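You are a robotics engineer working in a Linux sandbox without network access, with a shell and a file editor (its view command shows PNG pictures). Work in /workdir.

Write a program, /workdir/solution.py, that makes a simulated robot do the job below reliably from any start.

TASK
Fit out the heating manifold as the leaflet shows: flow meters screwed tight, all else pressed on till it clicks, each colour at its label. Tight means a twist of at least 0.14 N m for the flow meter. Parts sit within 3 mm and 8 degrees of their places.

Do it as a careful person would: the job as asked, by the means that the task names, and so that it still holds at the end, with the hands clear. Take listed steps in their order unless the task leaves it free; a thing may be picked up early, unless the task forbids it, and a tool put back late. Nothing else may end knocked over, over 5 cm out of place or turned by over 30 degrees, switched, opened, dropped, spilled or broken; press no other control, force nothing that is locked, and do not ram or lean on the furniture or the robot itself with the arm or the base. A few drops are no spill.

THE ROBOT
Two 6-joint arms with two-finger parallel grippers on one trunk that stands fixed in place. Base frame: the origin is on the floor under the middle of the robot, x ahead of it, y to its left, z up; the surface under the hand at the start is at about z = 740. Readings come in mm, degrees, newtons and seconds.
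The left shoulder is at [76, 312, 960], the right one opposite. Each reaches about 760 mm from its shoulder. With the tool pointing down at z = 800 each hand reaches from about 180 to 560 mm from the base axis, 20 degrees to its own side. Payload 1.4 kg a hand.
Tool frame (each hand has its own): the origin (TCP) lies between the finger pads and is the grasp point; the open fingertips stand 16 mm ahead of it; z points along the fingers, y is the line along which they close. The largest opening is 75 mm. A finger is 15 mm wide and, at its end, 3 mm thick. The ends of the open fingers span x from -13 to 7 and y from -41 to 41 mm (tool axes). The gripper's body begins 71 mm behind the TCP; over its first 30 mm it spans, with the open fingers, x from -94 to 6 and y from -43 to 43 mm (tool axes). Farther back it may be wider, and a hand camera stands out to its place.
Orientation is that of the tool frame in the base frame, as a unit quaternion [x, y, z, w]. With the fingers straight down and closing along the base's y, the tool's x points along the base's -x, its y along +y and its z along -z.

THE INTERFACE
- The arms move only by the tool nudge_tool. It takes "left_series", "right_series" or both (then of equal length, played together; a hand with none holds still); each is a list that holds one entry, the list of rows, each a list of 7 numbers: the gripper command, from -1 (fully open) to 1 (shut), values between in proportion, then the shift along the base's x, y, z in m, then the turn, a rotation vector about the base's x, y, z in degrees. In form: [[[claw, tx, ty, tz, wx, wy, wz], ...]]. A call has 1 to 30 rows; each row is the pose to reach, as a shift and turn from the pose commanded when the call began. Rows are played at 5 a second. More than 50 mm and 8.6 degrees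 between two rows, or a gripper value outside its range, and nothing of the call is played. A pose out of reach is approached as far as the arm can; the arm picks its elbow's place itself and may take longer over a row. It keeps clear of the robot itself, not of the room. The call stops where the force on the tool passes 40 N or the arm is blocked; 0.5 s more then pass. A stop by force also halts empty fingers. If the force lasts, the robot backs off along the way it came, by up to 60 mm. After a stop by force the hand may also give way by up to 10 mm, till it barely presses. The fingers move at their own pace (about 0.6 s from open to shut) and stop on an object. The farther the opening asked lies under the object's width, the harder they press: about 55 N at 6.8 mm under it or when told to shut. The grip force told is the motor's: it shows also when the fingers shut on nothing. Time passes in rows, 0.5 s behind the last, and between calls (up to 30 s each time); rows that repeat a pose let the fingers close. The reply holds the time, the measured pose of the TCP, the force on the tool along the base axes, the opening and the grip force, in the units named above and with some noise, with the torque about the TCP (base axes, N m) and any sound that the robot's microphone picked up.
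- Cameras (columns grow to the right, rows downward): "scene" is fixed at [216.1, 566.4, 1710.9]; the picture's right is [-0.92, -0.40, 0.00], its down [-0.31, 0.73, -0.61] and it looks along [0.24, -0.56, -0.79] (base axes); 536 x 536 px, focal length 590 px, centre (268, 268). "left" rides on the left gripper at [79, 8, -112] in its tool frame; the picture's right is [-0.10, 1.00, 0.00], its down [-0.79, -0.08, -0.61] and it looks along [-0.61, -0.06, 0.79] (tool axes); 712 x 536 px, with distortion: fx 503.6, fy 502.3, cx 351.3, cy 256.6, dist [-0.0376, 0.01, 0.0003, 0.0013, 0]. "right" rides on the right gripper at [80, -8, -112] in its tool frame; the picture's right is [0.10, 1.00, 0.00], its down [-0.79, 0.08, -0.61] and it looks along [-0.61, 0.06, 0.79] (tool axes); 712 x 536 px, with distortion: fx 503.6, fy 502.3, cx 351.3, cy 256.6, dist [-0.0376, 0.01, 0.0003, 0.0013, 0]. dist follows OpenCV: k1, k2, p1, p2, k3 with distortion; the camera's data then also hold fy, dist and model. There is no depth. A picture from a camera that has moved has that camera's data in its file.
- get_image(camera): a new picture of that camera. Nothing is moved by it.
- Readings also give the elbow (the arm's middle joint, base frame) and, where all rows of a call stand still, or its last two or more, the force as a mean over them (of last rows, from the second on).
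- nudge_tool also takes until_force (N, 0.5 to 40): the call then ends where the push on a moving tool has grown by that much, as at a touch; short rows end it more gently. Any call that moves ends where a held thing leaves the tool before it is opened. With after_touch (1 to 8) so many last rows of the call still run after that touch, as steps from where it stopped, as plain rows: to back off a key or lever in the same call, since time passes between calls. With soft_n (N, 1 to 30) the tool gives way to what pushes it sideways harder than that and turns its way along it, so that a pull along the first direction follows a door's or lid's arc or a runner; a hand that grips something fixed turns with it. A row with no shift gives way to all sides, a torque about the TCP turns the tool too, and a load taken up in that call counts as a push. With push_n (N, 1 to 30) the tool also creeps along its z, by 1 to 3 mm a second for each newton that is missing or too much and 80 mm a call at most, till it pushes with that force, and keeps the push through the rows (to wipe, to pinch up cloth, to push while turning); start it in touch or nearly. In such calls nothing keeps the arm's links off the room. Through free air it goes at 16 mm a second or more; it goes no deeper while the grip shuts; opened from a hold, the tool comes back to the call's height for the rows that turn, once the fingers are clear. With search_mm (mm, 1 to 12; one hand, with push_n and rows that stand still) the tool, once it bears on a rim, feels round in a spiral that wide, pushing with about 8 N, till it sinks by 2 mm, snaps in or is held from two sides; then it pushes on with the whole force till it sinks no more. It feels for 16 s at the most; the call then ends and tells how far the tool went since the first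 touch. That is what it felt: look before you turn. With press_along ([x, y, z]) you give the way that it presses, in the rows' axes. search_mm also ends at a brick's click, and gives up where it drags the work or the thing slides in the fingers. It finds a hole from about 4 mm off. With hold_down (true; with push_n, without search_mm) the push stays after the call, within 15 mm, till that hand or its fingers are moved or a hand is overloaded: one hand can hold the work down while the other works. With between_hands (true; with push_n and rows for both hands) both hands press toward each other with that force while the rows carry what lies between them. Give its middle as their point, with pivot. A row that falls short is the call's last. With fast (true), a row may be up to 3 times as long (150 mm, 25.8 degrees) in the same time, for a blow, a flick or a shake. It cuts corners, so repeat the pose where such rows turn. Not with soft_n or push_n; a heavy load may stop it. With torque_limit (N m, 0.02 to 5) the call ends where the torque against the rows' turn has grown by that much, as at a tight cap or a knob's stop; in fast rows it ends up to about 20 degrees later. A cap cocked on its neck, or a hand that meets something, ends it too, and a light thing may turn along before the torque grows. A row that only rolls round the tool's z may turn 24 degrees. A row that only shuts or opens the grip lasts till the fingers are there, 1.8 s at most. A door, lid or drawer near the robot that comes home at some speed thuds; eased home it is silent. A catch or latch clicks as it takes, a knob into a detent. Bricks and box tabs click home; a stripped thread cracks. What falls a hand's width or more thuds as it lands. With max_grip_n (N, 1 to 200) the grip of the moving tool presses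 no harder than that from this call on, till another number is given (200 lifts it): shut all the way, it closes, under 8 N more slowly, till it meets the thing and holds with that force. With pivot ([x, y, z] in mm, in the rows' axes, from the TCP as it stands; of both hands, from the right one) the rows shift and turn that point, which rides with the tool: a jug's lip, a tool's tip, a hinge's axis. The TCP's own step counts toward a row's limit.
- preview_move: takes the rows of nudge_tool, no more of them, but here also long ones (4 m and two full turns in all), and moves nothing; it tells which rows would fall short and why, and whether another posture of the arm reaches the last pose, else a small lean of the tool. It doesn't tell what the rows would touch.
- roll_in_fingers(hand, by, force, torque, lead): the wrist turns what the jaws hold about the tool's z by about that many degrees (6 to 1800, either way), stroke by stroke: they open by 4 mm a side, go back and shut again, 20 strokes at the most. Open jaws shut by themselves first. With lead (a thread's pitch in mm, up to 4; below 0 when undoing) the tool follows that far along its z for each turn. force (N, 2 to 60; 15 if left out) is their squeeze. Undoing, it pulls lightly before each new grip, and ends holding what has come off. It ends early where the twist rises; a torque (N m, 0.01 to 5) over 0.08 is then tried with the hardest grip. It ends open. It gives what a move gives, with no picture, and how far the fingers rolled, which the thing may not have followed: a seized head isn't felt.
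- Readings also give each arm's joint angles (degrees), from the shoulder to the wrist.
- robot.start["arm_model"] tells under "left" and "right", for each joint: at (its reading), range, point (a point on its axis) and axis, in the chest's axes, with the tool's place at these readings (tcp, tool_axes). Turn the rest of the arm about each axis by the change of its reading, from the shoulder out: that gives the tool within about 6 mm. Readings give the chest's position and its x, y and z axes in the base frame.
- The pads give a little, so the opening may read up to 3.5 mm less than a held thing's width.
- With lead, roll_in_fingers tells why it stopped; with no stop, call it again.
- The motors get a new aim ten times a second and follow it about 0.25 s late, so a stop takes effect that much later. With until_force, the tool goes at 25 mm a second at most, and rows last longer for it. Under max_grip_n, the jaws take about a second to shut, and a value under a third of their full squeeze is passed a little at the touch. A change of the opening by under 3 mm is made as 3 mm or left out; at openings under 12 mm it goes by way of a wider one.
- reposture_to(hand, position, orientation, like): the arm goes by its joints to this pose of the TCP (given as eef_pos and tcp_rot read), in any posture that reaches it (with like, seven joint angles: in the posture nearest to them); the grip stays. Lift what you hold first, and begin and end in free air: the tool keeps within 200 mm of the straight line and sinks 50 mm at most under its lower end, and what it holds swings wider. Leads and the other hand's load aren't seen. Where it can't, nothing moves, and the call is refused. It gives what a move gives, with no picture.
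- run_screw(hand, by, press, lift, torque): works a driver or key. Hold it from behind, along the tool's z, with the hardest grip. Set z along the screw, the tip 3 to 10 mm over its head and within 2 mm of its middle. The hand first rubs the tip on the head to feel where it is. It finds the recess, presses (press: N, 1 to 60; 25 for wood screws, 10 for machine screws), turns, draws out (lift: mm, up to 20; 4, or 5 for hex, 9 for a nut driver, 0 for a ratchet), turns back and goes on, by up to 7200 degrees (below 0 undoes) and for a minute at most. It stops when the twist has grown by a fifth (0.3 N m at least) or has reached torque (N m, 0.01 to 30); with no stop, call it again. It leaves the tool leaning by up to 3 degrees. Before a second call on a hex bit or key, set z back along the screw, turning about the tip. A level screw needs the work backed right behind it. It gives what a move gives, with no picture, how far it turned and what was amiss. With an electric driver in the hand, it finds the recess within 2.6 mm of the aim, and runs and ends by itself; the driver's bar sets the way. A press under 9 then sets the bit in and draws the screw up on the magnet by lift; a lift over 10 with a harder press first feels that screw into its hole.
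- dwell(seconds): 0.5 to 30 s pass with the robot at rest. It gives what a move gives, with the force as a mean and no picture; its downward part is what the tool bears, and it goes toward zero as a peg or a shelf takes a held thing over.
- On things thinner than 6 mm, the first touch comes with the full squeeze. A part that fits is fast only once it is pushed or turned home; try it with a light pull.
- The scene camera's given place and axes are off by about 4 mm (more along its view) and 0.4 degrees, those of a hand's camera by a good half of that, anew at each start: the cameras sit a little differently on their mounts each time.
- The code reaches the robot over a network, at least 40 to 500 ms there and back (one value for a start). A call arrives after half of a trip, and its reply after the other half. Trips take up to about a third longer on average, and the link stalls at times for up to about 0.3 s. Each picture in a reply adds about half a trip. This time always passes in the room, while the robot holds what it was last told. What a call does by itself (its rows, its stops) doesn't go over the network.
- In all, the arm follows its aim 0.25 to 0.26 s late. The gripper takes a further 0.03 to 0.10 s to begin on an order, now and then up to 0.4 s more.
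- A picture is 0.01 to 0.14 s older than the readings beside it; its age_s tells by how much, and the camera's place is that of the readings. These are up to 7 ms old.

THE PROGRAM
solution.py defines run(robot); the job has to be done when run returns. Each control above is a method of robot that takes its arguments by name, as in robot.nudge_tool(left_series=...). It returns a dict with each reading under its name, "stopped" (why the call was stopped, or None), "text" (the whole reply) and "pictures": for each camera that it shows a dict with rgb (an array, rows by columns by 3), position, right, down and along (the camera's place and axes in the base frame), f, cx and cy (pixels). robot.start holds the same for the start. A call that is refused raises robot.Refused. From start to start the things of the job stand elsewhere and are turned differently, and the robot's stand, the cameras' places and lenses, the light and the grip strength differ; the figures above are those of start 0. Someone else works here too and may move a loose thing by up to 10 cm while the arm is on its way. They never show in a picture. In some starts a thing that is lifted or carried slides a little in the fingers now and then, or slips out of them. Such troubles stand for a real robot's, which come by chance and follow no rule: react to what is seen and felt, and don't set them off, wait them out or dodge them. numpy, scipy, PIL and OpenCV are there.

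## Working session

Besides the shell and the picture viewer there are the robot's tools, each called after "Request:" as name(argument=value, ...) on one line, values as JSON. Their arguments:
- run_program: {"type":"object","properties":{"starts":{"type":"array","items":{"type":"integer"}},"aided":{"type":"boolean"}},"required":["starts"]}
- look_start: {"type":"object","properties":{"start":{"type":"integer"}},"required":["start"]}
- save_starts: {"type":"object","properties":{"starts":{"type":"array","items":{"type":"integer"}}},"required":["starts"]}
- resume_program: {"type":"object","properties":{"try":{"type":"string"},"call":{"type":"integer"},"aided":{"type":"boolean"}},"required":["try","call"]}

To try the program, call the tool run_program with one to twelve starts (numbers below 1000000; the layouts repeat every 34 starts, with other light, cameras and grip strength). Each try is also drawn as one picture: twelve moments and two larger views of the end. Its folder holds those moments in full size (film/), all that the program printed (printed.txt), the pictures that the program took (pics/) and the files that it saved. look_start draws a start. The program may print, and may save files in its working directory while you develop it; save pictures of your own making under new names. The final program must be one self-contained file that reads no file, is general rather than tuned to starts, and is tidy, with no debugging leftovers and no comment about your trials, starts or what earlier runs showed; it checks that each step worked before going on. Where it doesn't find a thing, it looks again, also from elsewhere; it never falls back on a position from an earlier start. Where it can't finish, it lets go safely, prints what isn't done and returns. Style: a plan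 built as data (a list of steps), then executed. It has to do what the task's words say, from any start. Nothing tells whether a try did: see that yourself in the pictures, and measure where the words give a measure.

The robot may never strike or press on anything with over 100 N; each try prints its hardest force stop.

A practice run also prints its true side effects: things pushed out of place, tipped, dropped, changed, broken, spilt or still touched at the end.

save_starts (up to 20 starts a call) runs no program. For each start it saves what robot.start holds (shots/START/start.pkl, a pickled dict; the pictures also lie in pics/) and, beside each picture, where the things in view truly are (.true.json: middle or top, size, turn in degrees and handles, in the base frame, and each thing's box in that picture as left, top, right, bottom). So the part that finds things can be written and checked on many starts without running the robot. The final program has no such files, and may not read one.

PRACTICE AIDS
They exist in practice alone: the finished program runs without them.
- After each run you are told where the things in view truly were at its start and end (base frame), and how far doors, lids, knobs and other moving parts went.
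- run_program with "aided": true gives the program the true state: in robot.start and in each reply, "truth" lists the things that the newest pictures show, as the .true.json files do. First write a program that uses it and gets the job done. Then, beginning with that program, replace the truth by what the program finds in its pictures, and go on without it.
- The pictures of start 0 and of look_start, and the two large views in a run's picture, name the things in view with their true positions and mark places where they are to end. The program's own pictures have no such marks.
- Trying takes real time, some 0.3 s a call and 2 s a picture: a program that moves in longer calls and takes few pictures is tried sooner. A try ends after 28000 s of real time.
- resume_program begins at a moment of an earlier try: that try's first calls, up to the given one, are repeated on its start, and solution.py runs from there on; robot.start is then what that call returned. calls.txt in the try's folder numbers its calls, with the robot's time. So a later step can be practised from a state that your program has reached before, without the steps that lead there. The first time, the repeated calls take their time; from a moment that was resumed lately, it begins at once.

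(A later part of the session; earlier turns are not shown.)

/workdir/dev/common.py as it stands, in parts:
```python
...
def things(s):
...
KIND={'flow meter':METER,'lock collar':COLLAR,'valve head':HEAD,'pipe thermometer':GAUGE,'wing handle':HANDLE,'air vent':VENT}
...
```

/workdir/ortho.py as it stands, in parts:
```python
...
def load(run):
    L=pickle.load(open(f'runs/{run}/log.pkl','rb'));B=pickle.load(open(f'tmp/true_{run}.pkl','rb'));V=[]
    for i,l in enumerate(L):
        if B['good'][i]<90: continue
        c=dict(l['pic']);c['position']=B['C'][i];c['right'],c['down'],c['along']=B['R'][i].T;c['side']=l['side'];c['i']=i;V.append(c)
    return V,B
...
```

```bash
cd /workdir && cat src/h_planning.py src/i_worker.py; cat dev/hooks.py dev/skills0.py; ls dev runs
```

```text
# ---------------------------------------------------------------- planning

AIRWAY = TABLE + 78     # above any loose part, also one that has been moved


def room(arm, tools, obstacles, opening=None):
    """The least room that the hand has at any of these tool poses."""
    cloud = arm.cloud(opening)
    return min(clearance(obstacles, apply(tool, cloud)) for tool in tools)


def route(arm, goal, obstacles):
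    """A joint path to a tool pose: up, across with room to spare, and down."""
    start, cloud = arm.tool, arm.cloud()
    for margin, level in itertools.product((18, 8), AIRWAY + np.array([0, 35, 70, 100, 130])):
        ups = [raised(tool, max(0, level + 4 - apply(tool, cloud)[:, 2].min()))
               for tool in (start, goal)]
        try:
            rise, fall = arm.straight(start, ups[0], 20), arm.straight(ups[1], goal, 15)
        except Trouble:
            continue
        first, last = rise[-1], arm.links_for(ups[1])
        if last is None:
            continue
        far = np.linalg.norm(step_between(*ups)[:3])
        count = int(max(far / 28, abs(last - first).max() / 5)) + 1
        across = list(np.linspace(first, last, count + 1)[1:])
        tools = [arm.tool_at(links) for links in across]
        ends = room(arm, ups, obstacles)
        if (min(apply(tool, cloud)[:, 2].min() for tool in tools) > AIRWAY - 8
                and min(ends, room(arm, tools, obstacles)) > margin):
            return ((rise if ups[0][2, 3] > start[2, 3] else []) + across
                    + (fall if ups[1][2, 3] > goal[2, 3] else []))
    raise Trouble(f"the {arm.side} arm finds no free way")


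def viewpoint(arm, target, swing, lean, far, obstacles):
    """A tool pose from which the camera has the target ahead of the fingers."""
    sight = np.array([79.0, 0, -113]) + far * spin(1, -21)[:, 2]
    for share, more, back in itertools.product((1, 0.5, 0), (0, 8, -8, 16, 24), (0, 40, 90)):
        axes = hand_axes(arm.bearing(target) + share * swing, lean + more)
        tool = pose(target - axes @ (sight + back * spin(1, -21)[:, 2]), axes)
        links = arm.links_for(tool)
        if (links is not None and arm.chain.slack(links) > 8
                and apply(tool, arm.cloud())[:, 2].min() > AIRWAY + 10
                and room(arm, [tool], obstacles) > 25):
            return tool
    return None


@dataclass
class Hold:
    """One arm's way of holding a part: the same at the pick and at the place."""
    arm: Arm
    grip: Grip
    lean: float

    def tool(self, where, yaw):
        grip, axes = self.grip, hand_axes(yaw, self.lean)
        droop = -min(axes[2] @ (x, 0, 17 - grip.pad) for x in (-5, 6.5))
        point = where[:3, 3] + max(grip.height, grip.lowest + droop) * UP
        return pose(point - grip.pad * axes[:, 2], axes)

    def worth(self, where, yaw, obstacles, play):
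        """How well the hand gets to a part there, its fingers that much wider."""
        arm, tool = self.arm, self.tool(where, yaw)
        links = arm.links_for(tool)
        if links is None or arm.chain.slack(links) < 6:
            return -np.inf
        tools = [tool, raised(tool, 20), raised(tool, 45), backed(tool, 25), backed(tool, 60)]
        cloud = hand_cloud(round(self.grip.width + play))
        if (any(arm.links_for(t) is None for t in tools[1:])
                or apply(tool, cloud[cloud[:, 2] < -55])[:, 2].min() < TABLE + 8):
            return -np.inf
        free = np.inf
        for t in tools:
            free = min(free, clearance(obstacles, apply(t, cloud)))
            if free < 1:
                return -np.inf
        return (2 * min(free - 6, 0) + 0.4 * min(arm.chain.slack(links) - 22, 0)
                - 0.04 * abs(wrap(yaw - arm.bearing(where[:3, 3]))))


def backed(tool, by):
    return shifted(tool, -by * tool[:3, 2])


@dataclass
class Carry:
    """A part's way from where it stands to another place, in one hand."""
    hold: Hold
    pick_yaw: float
    place_yaw: float
    place: np.ndarray
    worth: float


PICK_PLAY, PLACE_PLAY = 14.0, 7.0


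def best_carry(arms, kind, start, end, obstacles, steepest):
    """The best way for one hand to bring a part from start to end, or None."""
    best = None
    for arm, grip in itertools.product(arms, kind.grips):
        ahead = [arm.bearing(where[:3, 3]) for where in (start, end)]
        if grip.turns:
            picks = [yaw_of(start) + turn for turn in grip.turns]
            places = [yaw_of(end) + turn for turn in grip.turns]
        else:
            picks, places = (yaw + np.arange(-64, 65, 8) for yaw in ahead)
        for lean in range(10, int(steepest) + 1, 4):
            if best and best.worth > -0.25 * lean:
                break
            hold = Hold(arm, grip, lean)
            if not all(any(arm.links_for(hold.tool(where, yaw)) is not None for yaw in yaws)
                       for where, yaws in ((start, picks), (end, places))):
                continue
            pick = max((hold.worth(start, yaw, obstacles, PICK_PLAY), yaw) for yaw in picks)
            if pick[0] == -np.inf:
                continue
            place = max((hold.worth(end, yaw, obstacles, PLACE_PLAY), yaw) for yaw in places)
            worth = pick[0] + place[0] - 0.25 * lean
            if worth > (best.worth if best else -np.inf):
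                best = Carry(hold, pick[1], place[1], end, worth)
    return best


# -------------------------------------------------------------- the worker

class Worker:
    """Both arms, with what they know of the scene."""

    # Views of the manifold: target x and y, swing off the bearing, lean, range.
    CALIBRATION_VIEWS = [(0, 70, 10, 22, 320), (0, 60, 45, 12, 290), (0, 100, -35, 15, 280),
                         (-10, 0, 0, 8, 300), (20, -40, 20, 38, 260), (0, 150, 40, 32, 260),
                         (-30, 20, -25, 36, 240)]

    def __init__(self, robot):
        self.robot = robot
        self.scene = Scene()
        self.arms = self.left, self.right = Arm(robot, "left"), Arm(robot, "right")
        self.out = set(self.arms)       # the arms that are not parked

    def park(self, arm):
        if arm in self.out:
            arm.follow(route(arm, arm.tool_at(Arm.PARKED), self.scene.obstacles(arm.held)))
            self.out.remove(arm)

    def travel(self, arm, tool):
        for other in self.arms:
            if other is not arm:
                self.park(other)
        self.out.add(arm)
        arm.follow(route(arm, tool, self.scene.obstacles(arm.held)))

    def look_at(self, arm, target, swing, lean, far):
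        tool = viewpoint(arm, np.array(target, float), swing, lean, far,
                         self.scene.obstacles(arm.held))
        if tool is None:
            return None
        self.travel(arm, tool)
        return arm.look()

    def register(self, arm, view):
        """Learns from the manifold in the view, and tells where it seems to be."""
        fit = self.scene.find_manifold(view, arm.calibration.doubt(*arm.sight))
        if fit is None:
            return None
        camera = inverse(fit.pose) @ view.pose
        arm.calibration.learn(*arm.sight, camera, fit.information)
        view.move_to(arm.calibration.camera(*arm.sight)[0])
        return view.pose @ inverse(camera)

    def calibrate(self, arm):
        hand = arm.chain.sense[0] * -1
        pending = [(x, hand * y + 30 * (hand < 0), hand * swing, lean, far)
                   for x, y, swing, lean, far in self.CALIBRATION_VIEWS] * 2
        for x, y, *view in pending:
            view = self.look_at(arm, (x, y, FLOW_TOP), *view)
            manifold = view and self.register(arm, view)
            if manifold is not None:
                self.scene.read_labels(view, manifold)
            if len(arm.calibration.sights) >= len(self.CALIBRATION_VIEWS):
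                return
        if len(arm.calibration.sights) < 4:
            raise Trouble(f"the {arm.side} camera does not find the manifold")

# ======================= DEV =======================
import pickle,time,traceback,sys
np.set_printoptions(precision=1,suppress=True,linewidth=200,floatmode='fixed')
DEVLOG=open('dev.txt','w');VIEWS=[];NCALL=[0]
def say(*a):
    print(f'[{NCALL[0]}]',*[round(float(x),2) if isinstance(x,(float,np.floating)) else x for x in a],file=DEVLOG,flush=True)
class Spy:
    def __init__(s,r): s.r=r;s.start=r.start;s.Refused=r.Refused;s.truth=None
    def __getattr__(s,n):
        def f(**k):
            r=getattr(s.r,n)(**k);NCALL[0]+=1
            odd=[l for l in r.get('text','').split('\n') if l and not l.startswith(('time','left_','right_','chest','left joints','right joints'))]
            if odd and n!='get_image': say('   >>',' / '.join(odd)[:400])
            if 'pictures' in r and n=='get_image': s.pic=r['pictures'][k['camera']];s.truth=r.get('truth')
            return r
        return f
_look=Arm.look
def look(s):
    v=_look(s);p=dict(s.robot.pic);p['rgb']=cv2.imencode('.jpg',p['rgb'],[1,96,cv2.IMWRITE_JPEG_SAMPLING_FACTOR,cv2.IMWRITE_JPEG_SAMPLING_FACTOR_444])[1]
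    v.rec=dict(call=NCALL[0],pic=p,side=s.side,pose=v.pose,gap=s.gap,tool=s.tool,fits=[],parts=[(q.kind.name,q.colour,q.pose.copy(),q.state) for q in WORKER[0].scene.parts],held=s.held and (s.held.kind.name,s.in_hand.copy()));VIEWS.append(v.rec);return v
Arm.look=look
_mv=View.move_to
def mv(s,c):
    s.rec['tool']=c@inverse(s.pose)@s.rec['tool'];_mv(s,c);s.rec['pose']=c
View.move_to=mv
_reg=Worker.register
def reg(s,arm,view):
    c=view.pose;m=_reg(s,arm,view);view.rec['manifold']=m
    say('view',len(VIEWS)-1,arm.side,'manifold',None if m is None else step_between(c,inverse(m)@view.pose));return m
Worker.register=reg
WORKER=[None];_init=Worker.__init__
def init(s,r): WORKER[0]=s;_init(s,r)
Worker.__init__=init
def guarded(f):
    def run(robot):
        t=time.time()
        try: f(Spy(robot))
        except BaseException: say(traceback.format_exc());print(traceback.format_exc()[-900:])
        finally: say('real time',time.time()-t,'cpu',time.process_time());pickle.dump(VIEWS,open('views.pkl','wb'));pickle.dump(PLAYS,open('plays.pkl','wb'))
    return run
PLAYS=[];_play=Arm.play
def play(s,aims,**k):
    rec=dict(call=NCALL[0],side=s.side,q0=s.q.copy(),aim0=s.aim.copy(),aims=np.array(aims),links0=s.links,who=sys._getframe(1).f_code.co_name,held=bool(s.held),opts=k,path=np.array(sys._getframe(1).f_locals.get('path',[])),fr=s.friction.copy(),sag=s.sag.copy())
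    r=_play(s,aims,**k);rec.update(q=s.q.copy(),links=s.links,stop=r,F=s.reply[s.side+'_ft_force'],T=s.reply[s.side+'_ft_torque'],time=s.reply['time']);PLAYS.append(rec);return r
Arm.play=play
STARTS={0: [247, 484, 280, -443], 1: [252, 479, 275, -450], 2: [302, 141, 278, -441], 3: [247, 468, 274, -452], 4: [243, 487, 280, -436], 5: [250, 472, 273, -450], 6: [252, 478, 275, -447], 7: [239, 489, 281, -432], 8: [258, 472, 304, -148], 9: [246, 485, 279, -440], 10: [245, 485, 276, -437], 11: [257, 464, 266, -457], 12: [253, 474, 270, -449], 13: [243, 476, 275, -443], 14: [308, 132, 274, -450], 15: [262, 465, 266, -461], 16: [246, 480, 276, -442], 17: [248, 483, 275, -442], 18: [244, 486, 280, -438], 19: [308, 126, 266, -457], 20: [244, 486, 279, -435], 21: [232, 482, 285, -432], 22: [249, 479, 274, -444], 23: [327, 222, 278, -435], 24: [240, 489, 285, -434], 25: [249, 478, 275, -444], 26: [252, 478, 271, -445], 27: [251, 477, 276, -448], 28: [254, 474, 270, -447], 29: [258, 470, 269, -454], 30: [250, 473, 270, -448], 31: [278, 436, 242, -483], 32: [252, 474, 271, -448], 33: [304, 132, 279, -443]}
def which(robot): return min(STARTS,key=lambda s:np.linalg.norm(np.r_[robot.start['left_eef_pos'][:2],robot.start['right_eef_pos'][:2]]-STARTS[s]))

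def setup(robot,sides=('left','right')):
    w=Worker(robot)
    for arm in w.arms:
        if arm is w.right and w.left.calibration.sights: arm.calibration.root[:3,3]=apply(w.left.calibration.base,arm.chain.root)
        if arm.side not in sides: continue
        w.calibrate(arm)
        for x,y,sw in ([(-170,360,0),(-80,380,0),(20,370,0)] if arm is w.left else [(-230,-170,0),(-220,-330,0),(-120,-370,0),(-20,-340,0),(110,-330,0),(110,-200,35)]):
            v=w.look_at(arm,(x,y,TABLE+20),sw,14,340)
            if v: w.scene.take_stock(v)
    for p in w.scene.parts: say(p,p.pose[:3,3],yaw_of(p.pose))
    return w
def ft(arm):
    r=arm.reply;s=arm.side
    return f"F {np.array(r.get(s+'_mean force',r[s+'_ft_force']))} T {(np.array(r[s+'_ft_torque'])*100).round().astype(int)} gap {arm.gap} grip {r[s+'_grip_force']}"
def tru(arm,name,near):
    T=[t for t in (getattr(arm.robot,'truth',None) or []) if t['name']==name]
    if not T: return None
    t=min(T,key=lambda t:np.linalg.norm(np.array(t['centre'][:2])-apply(inverse(arm.calibration.base),near)[:2]));return {k:v for k,v in t.items() if k not in('name','box','size')}
TN={METER:'flow meter',COLLAR:'lock collar',HEAD:'valve head',GAUGE:'pipe thermometer',HANDLE:'wing handle',VENT:'air vent'}
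def pick(w,part,hold,yaw):
    arm,kind=hold.arm,part.kind
    arm.opening=min(hold.grip.width+PICK_PLAY,WIDEST)
    w.travel(arm,backed(hold.tool(part.pose,yaw),60))
    for back in (25,0):
        v=arm.look();seen=w.scene.examine(v,kind,part.pose,w.scene.solids(part))
        say('view',len(VIEWS)-1,'pick',part,seen and step_between(part.pose,seen.pose),seen and seen.clearness)
        if seen:
            if hold.grip.turns: yaw+=wrap(yaw_of(seen.pose)-yaw_of(part.pose),180)
            part.pose=seen.pose;v.rec['fits'].append((kind.name,seen.pose))
        t=hold.tool(part.pose,yaw);arm.slide(backed(t,back),8)
    arm.settle(t,1.5);say('at',step_between(arm.tool,t),ft(arm))
    arm.set_fingers(0);arm.play([arm.aim]*2);say('shut',step_between(arm.tool,t),ft(arm))
    arm.held,part.state=part,'held';h=inverse(arm.tool)@part.pose;h[1,3]=0;arm.in_hand=h
    arm.slide(raised(t,40),8);say('lifted',ft(arm));inspect(w,arm,arm.look())
def inspect(w,arm,v):
    kind=arm.held.kind;tool=arm.tool;guess=tool@arm.in_hand
    ax=spin(2,yaw_of(tool));free=np.kron(np.eye(2),ax)*(2.5,1.2,1.5,1.5,3,3*(kind is HANDLE))
    fit=v.fit(kind.shape,guess,free,w.scene.solids(arm.held),10,apply(guess,(0,0,kind.height/2)))
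    say('view',len(VIEWS)-1,'held',np.kron(np.eye(2),ax.T)@step_between(guess,fit.pose),fit.support,fit.count,'tilt',tilt_of(fit.pose),tru(arm,TN[kind],guess[:3,3]));v.rec['fits'].append((kind.name,fit.pose))
    if fit.support>.3: arm.in_hand=inverse(tool)@fit.pose
def tool_for(arm,where,yaw):
    "tool pose that has the held part upright at where, with the tool's yaw"
    t=pose(where[:3,3])@inverse(arm.in_hand)
    return upright(where[:3,3],yaw-np.degrees(np.arctan2(-t[0,1],t[1,1])))@inverse(arm.in_hand)
def foot(arm,seat): 
    p=arm.tool@arm.in_hand;return np.r_[p[:3,3]-seat[:3,3],turn_vector(p[:3,:3]@spin(2,-yaw_of(p)))[:2]]
def hover(w,arm,mouth,yaw):
    w.travel(arm,tool_for(arm,raised(mouth,25),yaw));m=mouth
    for h in (12,3):
        v=arm.look();man=w.register(arm,v);inspect(w,arm,v)
        if man is not None: m=man@mouth
        say('mouth',m[:3,3]-mouth[:3,3]);t=tool_for(arm,raised(m,h),yaw);arm.slide(t,5)
    arm.settle(t,1,arm.in_hand[:3,3]);say('hover',foot(arm,m),ft(arm))
    return m
def push(arm,tool,f0,f1,n=4,rest=2):
    links=arm.links_for(tool);way=np.sign(links-arm.links_for(raised(tool,2)));pt=arm.in_hand[:3,3]
    aims=[arm.aim_for(links,way*0.0,(0,0,f),pt) for f in np.linspace(f0,f1,n+1)[1:]]
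    return arm.play(aims+aims[-1:]*rest)
def release(w,arm,where,width):
    part=arm.held;arm.play([arm.aim_for(arm.links)]*2);arm.set_fingers(width+9);say('open',foot(arm,where),ft(arm));arm.held=None;part.pose=where
    arm.slide(backed(arm.tool,25),6);arm.slide(backed(arm.tool,35),10);v=arm.look();w.register(arm,v)
    fit=v.fit(part.kind.shape,where,freedom(2,2,4,2,10*(part.kind is HANDLE)),w.scene.solids(part),10);v.rec['fits'].append((part.kind.name,fit.pose))
    say('view',len(VIEWS)-1,'released',step_between(where,fit.pose),fit.support,tru(arm,TN[part.kind],where[:3,3]))
def stage(w,part,spot,arms):
    c=best_carry(arms,part.kind,part.pose,spot,w.scene.obstacles(part),60);arm=c.hold.arm;say('stage',c.hold.grip,c.hold.lean,c.pick_yaw,c.place_yaw,c.worth)
    pick(w,part,c.hold,c.pick_yaw);w.travel(arm,tool_for(arm,raised(spot,15),c.place_yaw));inspect(w,arm,arm.look())
    for h in (4,-2,-6): arm.slide(tool_for(arm,raised(spot,h),c.place_yaw),3);say('down',h,foot(arm,spot),ft(arm))
    p=arm.tool@arm.in_hand;release(w,arm,upright((*p[:2,3],TABLE),yaw_of(p)),c.hold.grip.width);part.state='loose'
def mount(w,part,seat,travel,arms,forces=(5,10,15,20,25,30,35)):
    c=best_carry(arms,part.kind,part.pose,seat,w.scene.obstacles(part),50);arm=c.hold.arm;say('mount',part,c.hold.grip,c.hold.lean,c.pick_yaw,c.place_yaw,c.worth)
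    pick(w,part,c.hold,c.pick_yaw);yaw=c.place_yaw
    if part.kind is HANDLE: p=tool_for(arm,seat,yaw)@arm.in_hand;yaw+=wrap(yaw_of(seat)-yaw_of(p),180)
    m=hover(w,arm,raised(seat,travel),yaw);inspect(w,arm,arm.look())
    for d in np.linspace(0,travel+3,4)[1:]:
        arm.slide(tool_for(arm,raised(m,-d),yaw),3);say('down',d,foot(arm,m),ft(arm))
    inspect(w,arm,arm.look());f0=3
    for f in forces:
        z=foot(arm,m)[2];st=push(arm,tool_for(arm,raised(m,z-.5),yaw),f0,f,2);f0=f;say('push',f,foot(arm,m),ft(arm),st)
        if st or 'click' in arm.sounds: break
    inspect(w,arm,arm.look());z=foot(arm,m)[2];push(arm,tool_for(arm,raised(m,z),yaw),f,0,4);say('eased',foot(arm,m),ft(arm));inspect(w,arm,arm.look())
    release(w,arm,seat,c.hold.grip.width);part.state='fast'
dev:
blk.py
common.py
exp2.py
exp3.py
exp4.py
exp5.py
exp6.py
fitparts.py
hooks.py
plays.py
show.py
skills0.py
t1.py
testcal.py
testlock.py
testspot.py
zoom.py

runs:
002_start1
004_start0
005_start0
005_start1
005_start3
006_start0
007_start0
007_start3
008_start0
009_start0
009_start31
010_start0
010_start31
011_start0
012_start0
013_start0
013_start1
013_start2
013_start3
014_start0
014_start1
014_start2
014_start3
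```

```bash
cd /workdir && cat dev/common.py dev/exp5.py dev/show.py dev/zoom.py dev/plays.py; ls start0/pics shots/0 shots/0/pics
```

```text
import sys,os,json,glob,pickle
sys.path.insert(0,'/workdir')
for f in sorted(glob.glob('/workdir/src/*.py')): exec(compile(open(f).read(),f,'exec'))
np.set_printoptions(precision=2,suppress=True,linewidth=190,floatmode='fixed')
def things(s):
    T={}
    for f in glob.glob(f'/workdir/shots/{s}/pics/*.true.json'):
        for t in json.load(open(f))['things']: T[(t['name'],*t['centre'])]=t
    T=list(T.values())
    M=sorted([t for t in T if t['name']=='flow meter'],key=lambda t:t['centre'][0])
    if len(M)==4:
        T=[t for t in T if t['name']!='air vent']
        for m in M[2:]: T.append(dict(name='air vent',centre=list(np.array(m['centre'])+spin(2,m['yaw'])@[-61,0,-2]),yaw=m['yaw'],foot_top_z=[747,804]))
    return T
def draw(view,items,scale=1,others=None):
    im=np.clip(view.rgb,0,255).astype(np.uint8)[...,::-1].copy()
    if scale!=1: im=cv2.resize(im,None,fx=scale,fy=scale,interpolation=cv2.INTER_CUBIC)
    for shape,where,*col in items:
        for u in view.trace(shape,where,np.zeros((0,FACES,4)) if others is None else others)[1]: cv2.circle(im,tuple((((u+.5)*scale-.5)*16).astype(int)),10 if scale==1 else 18,col[0] if col else (0,255,0),-1,cv2.LINE_AA,4)
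    return im
def crop(view,items,centre,half=42,size=300,others=None):
    u=view.project(np.array([centre],float))[0];h=half*503/np.linalg.norm(centre-view.eye);s=size/2/h
    A=np.array([[-s,0,size/2+s*u[0]],[0,-s,size/2+s*u[1]]])
    im=cv2.warpAffine(np.clip(view.rgb,0,255).astype(np.uint8)[...,::-1].copy(),A,(size,size),flags=cv2.INTER_CUBIC)
    for shape,where,*col in items:
        for p in view.trace(shape,where,np.zeros((0,FACES,4)) if others is None else others)[1]: cv2.circle(im,tuple(((A[:,:2]@p+A[:,2])*16).astype(int)),14,col[0] if col else (0,255,0),-1,cv2.LINE_AA,4)
    return im
def sheet(ims,cols,path='/workdir/tmp/a.png'):
    ims=list(ims);ims+=[np.zeros_like(ims[0])]*(-len(ims)%cols)
    cv2.imwrite(path,np.vstack([np.hstack(ims[i:i+cols]) for i in range(0,len(ims),cols)]))
def true_views(s):
    L=pickle.load(open(f'/workdir/runs/005_start{s}/log.pkl','rb'));B=pickle.load(open(f'/workdir/tmp/true_005_start{s}.pkl','rb'))
    for i,l in enumerate(L):
        if B['good'][i]<90: continue
        side=l['side'];p=l['pic'];C=pose(B['C'][i],B['R'][i]);mount=inverse(Chain(side).tool(np.delete(l['r'][side+'_joint angles'],2)))@pose(p['position'],np.c_[p['right'],p['down'],p['along']])
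        yield i,l,C,placed(finger_solids(75),C@inverse(mount))
NOTHING=np.zeros((0,FACES,4))
KIND={'flow meter':METER,'lock collar':COLLAR,'valve head':HEAD,'pipe thermometer':GAUGE,'wing handle':HANDLE,'air vent':VENT}
M0S={0:pose((534.6,-77.3,0)),1:pose((533.8,-79,0)),3:pose((535,-77,0))}
def calibrated_views(s):
    """views of dataset s in the world of my own calibration; also the world->base transform guess"""
    f=f'/workdir/tmp/calviews{s}.pkl';D=list(true_views(s))
    if not os.path.exists(f):
        sc=Scene();out={}
        for side,order in(('left',[28,26,25,18,10,30,24,35,4,23,16]),('right',[56,57,55,64,67,80,81,53,79,58,62])):
            cal=Calibration(Chain(side));c=cal.chain;R={}
            for i,l,C,F in D:
                if l['side']!=side: continue
                p=l['pic'];q=np.delete(l['r'][side+'_joint angles'],2);R[i]=(q,cal.terms(q,q-l['cmd']),inverse(c.tool(q))@pose(p['position'],np.c_[p['right'],p['down'],p['along']])),p
            for i in order:
                if i not in R: continue
                rd,p=R[i];cam=cal.camera(*rd)[0];v=View(p,cam,placed(finger_solids(75),cam@inverse(rd[2])));fit=sc.find_manifold(v,cal.doubt(*rd))
                if fit is None: print('lost',s,i);continue
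                cal.learn(*rd,inverse(fit.pose)@cam,fit.information);sc.read_labels(v,fit.pose)
            for i,(rd,p) in R.items(): out[i]=(cal.camera(*rd)[0],rd[2])
        print(sc.rooms,[{k:round(float(x),1) for k,x in v.items()} for v in sc.votes]);pickle.dump(out,open(f,'wb'))
    out=pickle.load(open(f,'rb'))
    for i,l,C,F in D: yield i,View(l['pic'],out[i][0],placed(finger_solids(75),out[i][0]@inverse(out[i][1])))
KINDS={k.name:k for k in Scene.KINDS}
def load_views(run):
    return pickle.load(open(f'/workdir/runs/{run}/views.pkl','rb'))
def view_of(r):
    p=dict(r['pic']);p['rgb']=cv2.imdecode(p['rgb'],1)
    return View(p,r['pose'],placed(finger_solids(r['gap']),r['tool']))
def label(im,t):
    cv2.putText(im,str(t),(4,16),0,.5,(0,0,0),3);cv2.putText(im,str(t),(4,16),0,.5,(255,255,255),1);return im

def meter(w):
    arm=w.left;part=min(w.scene.loose(METER),key=lambda p:p.pose[0,3]);seat=pose((FLOW_X,CIRCUITS[0],FLOW_TOP-11.5))
    c=best_carry([arm],METER,part.pose,seat,w.scene.obstacles(part),40);c.hold.lean=20
    pick(w,part,c.hold,c.pick_yaw)
    m=hover(w,arm,raised(seat,11.5),10)
    arm.slide(tool_for(arm,raised(m,-8),10),3);say('down',foot(arm,m),ft(arm))
    yaw=10;z0=foot(arm,m)[2];turned=0;home=arm.in_hand.copy()
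    for stroke,grip in enumerate([10]*12+[14,18,24,30,40]):
        z=z0-min(5,turned/200)
        if stroke: 
            arm.set_fingers(36);arm.follow([arm.links_for(tool_for(arm,raised(m,z-1),y)) for y in np.arange(yaw+10,11,10)]);yaw=10;say('back',foot(arm,m));arm.set_fingers(0,max_grip_n=grip);say('shut',foot(arm,m),ft(arm))
        for k in range(1 if stroke<8 else 4 if stroke<12 else 2):
            A=np.arange(5,101 if stroke<8 else 26,5);path=[arm.links_for(tool_for(arm,raised(m,z),yaw-a)) for a in A];yaw-=A[-1];turned+=A[-1]
            aims=arm.aims_along(path,[(0,0,2)]*len(path),arm.in_hand[:3,3]);st=arm.play(aims+aims[-1:]*2);say('turn',turned,wrap(yaw_of(arm.tool)-180-yaw),foot(arm,m),ft(arm),st)
        arm.look();say(tru(arm,'flow meter',seat[:3,3]))
    release(w,arm,seat,25);part.state='fast';return seat
def main(robot):
    k=which(robot)%4
    w=setup(robot,[('left','right'),('right',),('left','right'),('left','right')][k])
    if k==0:
        meter(w);part=min(w.scene.loose(COLLAR),key=lambda p:p.pose[0,3]);mount(w,part,pose((FLOW_X,CIRCUITS[0],FLOW_TOP)),49,[w.right])
    if k==1:
        for col in ('orange','green'): mount(w,w.scene.loose(HEAD,col)[0],pose((RETURN_X,CIRCUITS[w.scene.rooms.index(col)],838)),13,[w.right])
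    if k==2:
        mount(w,w.scene.loose(GAUGE,'red')[0],pose((FLOW_X,GAUGE_Y,FLOW_TOP-11.8)),11.8,[w.left])
        part=min(w.scene.loose(VENT),key=lambda p:p.pose[0,3]);stage(w,part,pose((-185,70,TABLE)),[w.left]);mount(w,part,pose((FLOW_X,VENT_Y,FLOW_TOP-11.7)),11.7,[w.right])
    if k==3:
        part=w.scene.loose(HANDLE,'red')[0];stage(w,part,upright((-185,70,TABLE),10),[w.right]);mount(w,part,pose((FLOW_X,STEM_Y,FLOW_TOP-10.5)),12,[w.left])
    for arm in w.arms: w.park(arm)
run=guarded(main)
# python dev/show.py run:idx,idx ... [-s scale] [-n]
from common import *
ims=[];scale=.6;plain='-n' in sys.argv
if '-s' in sys.argv: scale=float(sys.argv[sys.argv.index('-s')+1])
for a in sys.argv[1:]:
    if ':' not in a: continue
    run,idx=a.split(':');V=load_views(run)
    for i in map(int,idx.split(',')):
        r=V[i];v=view_of(r);items=[(KINDS[k].shape,p) for k,c,p,s in r['parts'] if s!='held']
        if r['held']: items.append((KINDS[r['held'][0]].shape,r['tool']@r['held'][1],(255,255,0)))
        items+=[(KINDS[k].shape,p,(255,0,255)) for k,p in r['fits']]
        ims.append(label(draw(v,[] if plain else items,scale),f'{run[-7:]} {i}'))
sheet(ims,max(1,int(1500/712/scale)))
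# python dev/zoom.py run:idx,idx ... [-n] [-h half] [-z size]: crops round the tool point
from common import *
ims=[];plain='-n' in sys.argv
opt=lambda k,d: float(sys.argv[sys.argv.index(k)+1]) if k in sys.argv else d
half=opt('-h',45);size=int(opt('-z',300))
for a in sys.argv[1:]:
    if ':' not in a: continue
    run,idx=a.split(':');V=load_views(run)
    for i in map(int,idx.split(',')):
        r=V[i];v=view_of(r);items=[(KINDS[k].shape,p,(255,0,255)) for k,p in r['fits']]
        c=apply(r['fits'][0][1],(0,0,KINDS[r['fits'][0][0]].height*.35)) if r['fits'] else apply(r['tool'],(0,0,opt('-a',25)))
        if r.get('manifold') is not None: items.append((Scene().manifold,r['manifold'],(0,255,0)))
        ims.append(label(crop(v,[] if plain else items,c,half,size,np.vstack([placed(s.solids,p) for s,p,_ in items]) if items else None),f'{run[-7:]} {i}'))
sheet(ims,min(len(ims),1500//size))
from common import *
P=pickle.load(open(f'/workdir/runs/{sys.argv[1]}/plays.pkl','rb'));a,b=map(int,sys.argv[2:4])
np.set_printoptions(formatter={'float':lambda x:f'{x:5.2f}'})
for r in P:
    if a<=r['call']<=b:
        c=Chain(r['side'])
        print(r['call'],r['who'][:6].ljust(6),'dq',r['q']-r['q0'] if abs(r['q']-r['q0']).max()<9 else np.clip(r['q']-r['q0'],-9,9),'lag',r['aims'][-1]-r['q'],'tau',c.weight_torques(r['q'])[1:4],'q3',round(r['q'][2]),'miss',(r['path'][-1]-r['links']) if len(r['path']) else '')
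shots/0:
pics
start.pkl

shots/0/pics:
000_left.json
000_left.png
000_left.true.json
000_right.json
000_right.png
000_right.true.json
000_scene.json
000_scene.png
000_scene.true.json

start0/pics:
000_left.json
000_left.png
000_right.json
000_right.png
000_scene.json
000_scene.png
```

View /workdir/start0/pics/000_scene.png

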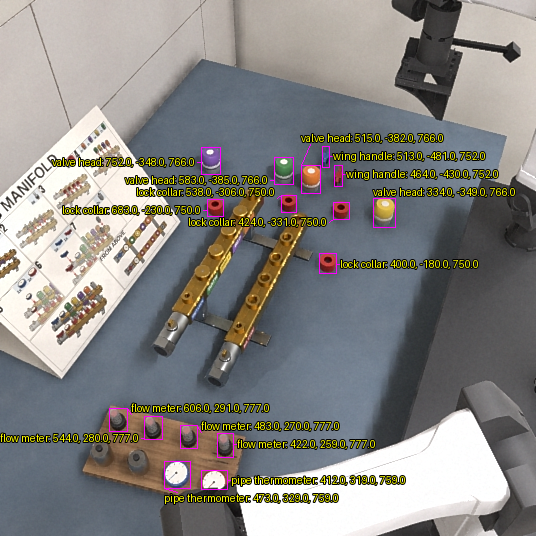

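```bash
cd /workdir && cat dev/exp6.py; ls runs/014_start0 runs/013_start2; cat runs/013_start0/dev.txt | tail -80 | cut -c1-220
```

```text
def off(arm):
    s=step_between(arm.chain.tool(arm.q),arm.chain.tool(arm.aim));return f'off {np.linalg.norm(s[:3]):.0f} {np.linalg.norm(s[3:]):.1f} t {arm.reply["time"]}'
def main(robot):
    k=which(robot)%4;w=setup(robot,('left',) if k==2 else ('right',))
    if k==2: arm=w.left;part=w.scene.loose(GAUGE,'red')[0];seat=pose((FLOW_X,GAUGE_Y,804));travel=11.5
    else: arm=w.right;part=min(w.scene.loose(HEAD),key=lambda p:abs(p.pose[0,3]));seat=pose((RETURN_X,CIRCUITS[0],838));travel=13
    c=best_carry([arm],part.kind,part.pose,seat,w.scene.obstacles(part),50);say('mount',part,c.hold.lean,c.pick_yaw,c.place_yaw,c.worth)
    pick(w,part,c.hold,c.pick_yaw);yaw=c.place_yaw
    m=hover(w,arm,raised(seat,travel),yaw)
    for d in (6,12): arm.slide(tool_for(arm,raised(m,-d),yaw),3);say('down',d,foot(arm,m),ft(arm))
    t=tool_for(arm,raised(m,foot(arm,m)[2]-1),yaw)
    if k in (1,2):
        f=3
        while f<38:
            st=push(arm,t,f,f+2,1,1);f+=2;say('push',f,foot(arm,m),ft(arm),off(arm),st)
            if st: break
            if arm.reply[arm.side+'_ft_force'][2]<f-12: say(arm.reply['text'],arm.reply.keys());break
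    if k==0:
        st=push(arm,t,3,36,25,2);say('ramp',foot(arm,m),ft(arm),off(arm),st,arm.reply['text'])
    if k==3:
        for n in range(3):
            st=arm.play([arm.aim]*25,push_n=30,press_along=[0,0,-1]);say('push_n',foot(arm,m),ft(arm),off(arm),st,arm.reply['text'])
    for n in range(2): arm.read(robot.dwell(seconds=2));say('dwell',foot(arm,m),ft(arm))
    inspect(w,arm,arm.look())
    try:
        arm.read(robot.reposture_to(hand=arm.side,position=arm.reply[arm.side+'_eef_pos'],orientation=arm.reply[arm.side+'_tcp_rot']));say('reposture',foot(arm,m),ft(arm),arm.reply['time'])
    except robot.Refused as e: say(e)
    inspect(w,arm,arm.look())
run=guarded(main)
runs/013_start2:
calls.txt
dev.txt
film
film.png
pics
plays.pkl
printed.txt
solution.py
views.pkl

runs/014_start0:
calls.txt
dev.txt
film
film.png
pics
plays.pkl
printed.txt
solution.py
views.pkl
[127] turn 1025 0.13 [ -7.9   1.2 -15.4   1.0   1.4] F [ 3.0 -2.3  0.1] T [ 2 -1  3] gap 0.3 grip 0.0 None
[128] turn 1050 0.14 [ -8.1   2.6 -15.4   1.2   1.4] F [-2.4  1.8 -0.2] T [ 2 -8  1] gap 0.3 grip 0.2 None
[129] turn 1075 0.56 [ -6.8   2.9 -12.6   1.0   1.4] F [-3.5  2.1 -0.3] T [-4  0  1] gap 0.3 grip 0.0 None
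[130] turn 1100 0.67 [ -6.7   1.7 -11.3   0.9   1.2] F [-3.7  1.8 -0.2] T [ 3 -2  2] gap 0.3 grip 0.1 None
[131] {'centre': [354.0, 40.0, 752.0], 'yaw': -114.0, 'tilt': 99, 'foot_top_z': [734.0, 770.0]}
[133] back [-0.3  1.2 -4.8  0.0 -0.2]
[134] shut [ 0.1  0.7 -4.5  0.1 -0.2] F [-2.6  2.3 -0.3] T [-4  1  1] gap 0.0 grip 41.9
[135] turn 1125 -0.0 [ -7.7   1.8 -15.3   1.1   1.5] F [ 3.0 -2.4 -0.2] T [ 3 -1  4] gap 0.0 grip 42.6 None
[136] turn 1150 0.16 [ -7.5   2.1 -15.5   1.1   1.5] F [-1.5  1.3  0.0] T [ 1 -2 -1] gap 0.0 grip 42.9 None
[137] turn 1175 0.52 [ -6.7   3.0 -13.3   1.2   1.3] F [-3.4  2.1 -0.1] T [ 2 -2  2] gap 0.0 grip 42.3 None
[138] turn 1200 0.53 [ -6.0   1.8 -12.8   1.1   1.3] F [-3.8  1.8  0.0] T [-2  1  6] gap 0.0 grip 42.9 None
[139] {'centre': [354.0, 40.0, 752.0], 'yaw': -114.0, 'tilt': 99, 'foot_top_z': [734.0, 770.0]}
[141] back [-0.1  0.3 -5.1  0.0  0.1]
[142] shut [ 0.1  0.1 -5.1  0.0  0.0] F [-2.5  2.2 -0.1] T [ 1  1 -1] gap 0.0 grip 0.1
[143] turn 1225 -0.27 [ -7.1   1.1 -15.5   1.1   1.4] F [ 2.6 -2.8  0.1] T [ 4 -2  1] gap 0.0 grip 0.0 None
[144] turn 1250 0.18 [ -7.2   1.3 -13.4   1.1   1.3] F [-2.9  1.6 -0.5] T [ 0 -4 -1] gap 0.0 grip 0.0 None
[145] {'centre': [354.0, 40.0, 752.0], 'yaw': -114.0, 'tilt': 99, 'foot_top_z': [734.0, 770.0]}
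[147] back [-0.5 -0.4 -4.5  0.1 -0.1]
[148] shut [-0.2 -0.8 -4.4  0.2 -0.2] F [-2.5  2.2 -0.4] T [ 0 -1 -4] gap 0.0 grip 0.0
[149] turn 1275 0.18 [ -6.5   1.7 -15.4   1.0   1.4] F [ 3.0 -2.2  0.1] T [0 2 2] gap 0.0 grip 0.1 None
[150] turn 1300 0.11 [ -7.2   2.1 -15.2   0.9   1.3] F [-2.8  1.6 -0.2] T [-1 -5  4] gap 0.0 grip 0.1 None
[151] {'centre': [354.0, 40.0, 752.0], 'yaw': -114.0, 'tilt': 99, 'foot_top_z': [734.0, 770.0]}
[153] back [ 0.5 -0.3 -5.2 -0.0  0.1]
[154] shut [ 0.7 -0.6 -5.2 -0.1 -0.0] F [-2.5  2.0 -0.2] T [ 0 -3 -2] gap 0.0 grip 42.5
[155] turn 1325 0.14 [ -7.1   1.6 -15.4   1.0   1.5] F [ 3.0 -2.4  0.0] T [ 2  4 -4] gap 0.0 grip 42.9 None
[156] turn 1350 0.26 [ -7.2   1.6 -15.2   1.0   1.3] F [-1.7  1.0 -0.4] T [ 2 -4 -1] gap 0.0 grip 42.4 None
[157] {'centre': [354.0, 40.0, 752.0], 'yaw': -114.0, 'tilt': 99, 'foot_top_z': [734.0, 770.0]}
[159] back [ 0.8  0.8 -4.9 -0.0  0.1]
[160] shut [ 0.6  0.2 -5.0 -0.1  0.0] F [-2.8  2.5 -0.3] T [-2  2 -4] gap 0.0 grip 9.8
[161] turn 1375 -0.14 [ -7.4   1.3 -15.3   1.0   1.3] F [ 2.6 -2.5  0.3] T [3 1 1] gap 0.0 grip 10.5 None
[162] turn 1400 0.19 [ -7.3   1.9 -13.0   1.0   1.5] F [-2.3  1.1  0.0] T [ 0 -1  2] gap 0.0 grip 10.1 None
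[163] {'centre': [354.0, 40.0, 752.0], 'yaw': -114.0, 'tilt': 99, 'foot_top_z': [734.0, 770.0]}
[165] back [ 0.4 -0.3 -4.9 -0.1 -0.1]
[166] shut [-0.2 -0.2 -4.9 -0.1 -0.0] F [-2.8  2.6 -0.5] T [-1 -3 -1] gap 0.0 grip 34.7
[167] turn 1425 -0.05 [ -6.6   1.0 -15.2   0.8   1.3] F [ 2.7 -2.8  0.2] T [ 2  5 -3] gap 0.0 grip 34.8 None
[168] turn 1450 0.03 [ -7.9   2.7 -15.6   1.3   1.4] F [-2.5  1.5 -0.0] T [-3 -2  0] gap 0.0 grip 34.8 None
[169] {'centre': [354.0, 40.0, 752.0], 'yaw': -114.0, 'tilt': 99, 'foot_top_z': [734.0, 770.0]}
[171] open [-8.1  0.8 -2.3  1.1  1.5] F [ 1.7 -1.1  0.2] T [-1  5 -1] gap 33.9 grip 0.0
[174] view 45 left manifold [-0.3  0.4  0.2  0.1  0.0  0.0]
[174] view 45 released [ 0.0  0.3  0.1 -0.2 -0.2  0.0] 0.25 {'centre': [354.0, 40.0, 752.0], 'yaw': -114.0, 'tilt': 99, 'foot_top_z': [734.0, 770.0]}
[174] mount lock collar Grip(width=34, height=13, pad=8, lowest=3, turns=()) 18 18.76 35.07 -4.5
[177] view 46 pick lock collar [-0.4 -0.2  0.8  0.0  0.0  0.0] 1.31
[179] view 47 pick lock collar [-0.2 -0.2  0.1  0.0  0.0  0.0] 1.5
[180] at [ 0.3  0.5 -0.0 -0.2 -0.1  0.2] F [-1.6 -0.8  0.7] T [-2  0  0] gap 47.9 grip 0.0
[182] shut [-1.5 -0.2 -0.5 -0.4  0.3  0.3] F [-1.2 -0.3  0.7] T [2 4 0] gap 32.2 grip 54.8
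[183] lifted F [-0.4  0.2 -1.5] T [-3  1 -2] gap 32.2 grip 55.1
[184] view 48 held [-1.9 -0.2  0.2 -0.0  0.0 -0.0] 0.76 67 tilt 0.4 {'centre': [398.0, -180.0, 789.0], 'yaw': -89.0, 'tilt': 0, 'foot_top_z': [779.0, 800.0]}
[186] view 49 right manifold [-0.4 -0.0 -0.1 -0.0 -0.0 -0.1]
[186] view 49 held [ 0.3  0.0 -0.4 -0.0 -0.1 -0.0] 0.76 68 tilt 0.12 {'centre': [483.0, 5.0, 900.0], 'yaw': -73.0, 'tilt': 0, 'foot_top_z': [890.0, 911.0]}
[186] mouth [0.1 0.2 0.2]
[188] view 50 right manifold [-0.1  0.1 -0.3 -0.1 -0.0 -0.0]
[188] view 50 held [-0.1  0.3  0.3 -0.0  0.1 -0.0] 0.77 67 tilt 0.13 {'centre': [484.0, 6.0, 883.0], 'yaw': -73.0, 'tilt': 0, 'foot_top_z': [872.0, 893.0]}
[188] mouth [ 0.0 -0.1  0.1]
[194] hover [-0.0 -0.0  2.9  0.1  0.3] F [-0.8 -0.4 -0.3] T [ 1 -2  1] gap 32.2 grip 54.8
[195] view 51 held [ 0.1 -0.3 -0.2  0.2  0.1 -0.0] 0.72 67 tilt 0.14 {'centre': [484.0, 6.0, 877.0], 'yaw': -73.0, 'tilt': 0, 'foot_top_z': [867.0, 888.0]}
[196] down 17.33 [ -1.1   0.6 -19.8  -0.1   0.2] F [2.1 1.9 0.3] T [-2  5 -1] gap 32.2 grip 54.9
[197] down 34.67 [  0.4   1.1 -33.7   0.3  -0.1] F [1.2 1.1 0.2] T [-4  1 -1] gap 32.2 grip 55.0
[198] down 52.0 [  0.1  -0.1 -50.0   0.0  -0.3] F [-1.3 -1.1  2.6] T [-3  1 -1] gap 32.2 grip 55.3
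[199] view 52 held [-0.0  0.2  0.1 -0.1 -0.3 -0.0] 0.71 53 tilt 0.07 {'centre': [485.0, 5.0, 825.0], 'yaw': -73.0, 'tilt': 0, 'foot_top_z': [814.0, 836.0]}
[200] push 5 [  0.1  -0.2 -49.6  -0.0  -0.1] F [0.4 0.3 3.7] T [-3  3  0] gap 32.2 grip 54.7 None
[201] push 10 [  0.5  -0.8 -49.7  -0.1  -0.1] F [-0.5 -0.1  7.4] T [ 2 -2 -4] gap 32.2 grip 54.7 None
[202] push 15 [  0.5  -1.4 -49.9  -0.2  -0.1] F [-0.9 -0.3 13.0] T [ 1 -7 -2] gap 32.2 grip 54.6 None
[203]    >> heard: snap
[203] push 20 [ -0.1  -0.5 -50.8  -0.2  -0.1] F [ 0.3  0.1 18.5] T [ 3 13 -1] gap 32.2 grip 54.9 None
[204] push 25 [ -1.9  -1.6 -52.4  -0.4   0.3] F [ 0.6  0.3 23.9] T [-7 -1 -5] gap 32.2 grip 54.8 None
[205]    >> stops so far: 1 / stopped in row 4 (right hand): the arm was blocked; the commanded pose is now the measured one
[205] push 30 [ -0.8  -0.0 -52.1  -0.2   0.1] F [ 0.5 -0.1 26.9] T [ 0 16 -5] gap 32.2 grip 54.4 stopped in row 4 (right hand): the arm was blocked; the commanded pose is now the measured one
[206] view 53 held [-0.3 -0.2  0.4  0.0 -0.0 -0.0] 0.74 51 tilt 0.23 {'centre': [485.0, 5.0, 824.0], 'yaw': -73.0, 'tilt': 0, 'foot_top_z': [813.0, 834.0]}
[207]    >> stops so far: 1
[207] eased [ -0.3   0.5 -51.3  -0.0   0.3] F [3.2 1.1 5.3] T [15 32 -3] gap 32.2 grip 54.7
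[208] view 54 held [ 0.4 -0.2 -0.3  0.2 -0.0  0.0] 0.74 53 tilt 0.29 {'centre': [485.0, 5.0, 824.0], 'yaw': -72.0, 'tilt': 0, 'foot_top_z': [813.0, 834.0]}
[209]    >> stops so far: 1
[210]    >> stops so far: 1
[210] open [ 0.2 -0.9 -2.5 -0.1  0.3] F [0.5 0.4 0.8] T [ 3  0 -1] gap 43.0 grip 0.1
[211]    >> stops so far: 1
[212]    >> stops so far: 1
[213] view 55 right manifold [-0.1 -0.3  0.7  0.0 -0.1  0.0]
[213] view 55 released [-0.1  0.0 -2.3 -0.1  0.5  0.0] 0.76 {'centre': [485.0, 5.0, 824.0], 'yaw': -72.0, 'tilt': 0, 'foot_top_z': [813.0, 834.0]}
[214]    >> stops so far: 1
[214] real time 385.89 cpu 15.32
```

```bash
cd /workdir && cat > dev/t2.py <<'E'
from common import *
for s in range(34):
    T=things(s)
    g=[round(t['yaw']) for t in T if t['name']=='pipe thermometer'];m=[round(t['yaw']) for t in T if t['name']=='flow meter'];h=[round(t['yaw']) for t in T if t['name']=='wing handle']
    print(s,len(T),g,m,h,sorted(set(t['name'] for t in T)-set(KIND)))
E
cd dev && python t2.py; python -c "
import json;print(json.load(open('/workdir/shots/0/pics/000_scene.true.json')).keys())"; grep -n "label\|leaflet" -i /workdir/runs/013_start0/printed.txt | head
```

```text
0 18 [-80, -80] [-80, -80, -80, -80] [-82, -79] []
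1 18 [-85, -85] [-85, -85, -85, -85] [-79, -123] []
2 18 [-84, -84] [-84, -84, -84, -84] [-99, -127] []
3 18 [-73, -73] [-73, -73, -73, -73] [-79, -73] []
4 18 [-113, -113] [-113, -113, -113, -113] [-93, -98] []
5 18 [-74, -74] [-74, -74, -74, -74] [-57, -79] []
6 18 [-103, -103] [-103, -103, -103, -103] [-49, -72] []
7 18 [-121, -121] [-121, -121, -121, -121] [-66, -75] []
8 18 [-80, -80] [-80, -80, -80, -80] [-103, -130] []
9 18 [-98, -98] [-98, -98, -98, -98] [-80, -126] []
10 18 [-86, -86] [-86, -86, -86, -86] [-79, -71] []
11 18 [-69, -69] [-69, -69, -69, -69] [-100, -81] []
12 18 [-86, -86] [-86, -86, -86, -86] [-74, -100] []
13 18 [-78, -78] [-78, -78, -78, -78] [-105, -69] []
14 18 [-64, -64] [-64, -64, -64, -64] [-88, -80] []
15 18 [-90, -90] [-90, -90, -90, -90] [-100, -105] []
16 18 [-82, -82] [-82, -82, -82, -82] [-46, -104] []
17 18 [-76, -76] [-76, -76, -76, -76] [-102, -83] []
18 18 [-68, -68] [-68, -68, -68, -68] [-111, -116] []
19 18 [-68, -68] [-68, -68, -68, -68] [-114, -114] []
20 18 [-124, -124] [-124, -124, -124, -124] [-83, -65] []
21 18 [-115, -115] [-115, -115, -115, -115] [-51, -109] []
22 18 [-85, -85] [-85, -85, -85, -85] [-102, -123] []
23 18 [-111, -111] [-111, -111, -111, -111] [-58, -89] []
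24 18 [-124, -124] [-124, -124, -124, -124] [-117, -105] []
25 18 [-103, -103] [-103, -103, -103, -103] [-92, -110] []
26 18 [-79, -79] [-79, -79, -79, -79] [-110, -101] []
27 18 [-78, -78] [-78, -78, -78, -78] [-95, -63] []
28 18 [-83, -83] [-83, -83, -83, -83] [-98, -73] []
29 16 [-88, -88] [-88, -88, -88] [-99, -103] []
30 18 [-64, -64] [-64, -64, -64, -64] [-96, -129] []
31 18 [-85, -85] [-85, -85, -85, -85] [-86, -117] []
32 18 [-88, -88] [-88, -88, -88, -88] [-69, -94] []
33 18 [-102, -102] [-102, -102, -102, -102] [-87, -83] []
dict_keys(['time_s', 'things'])
```

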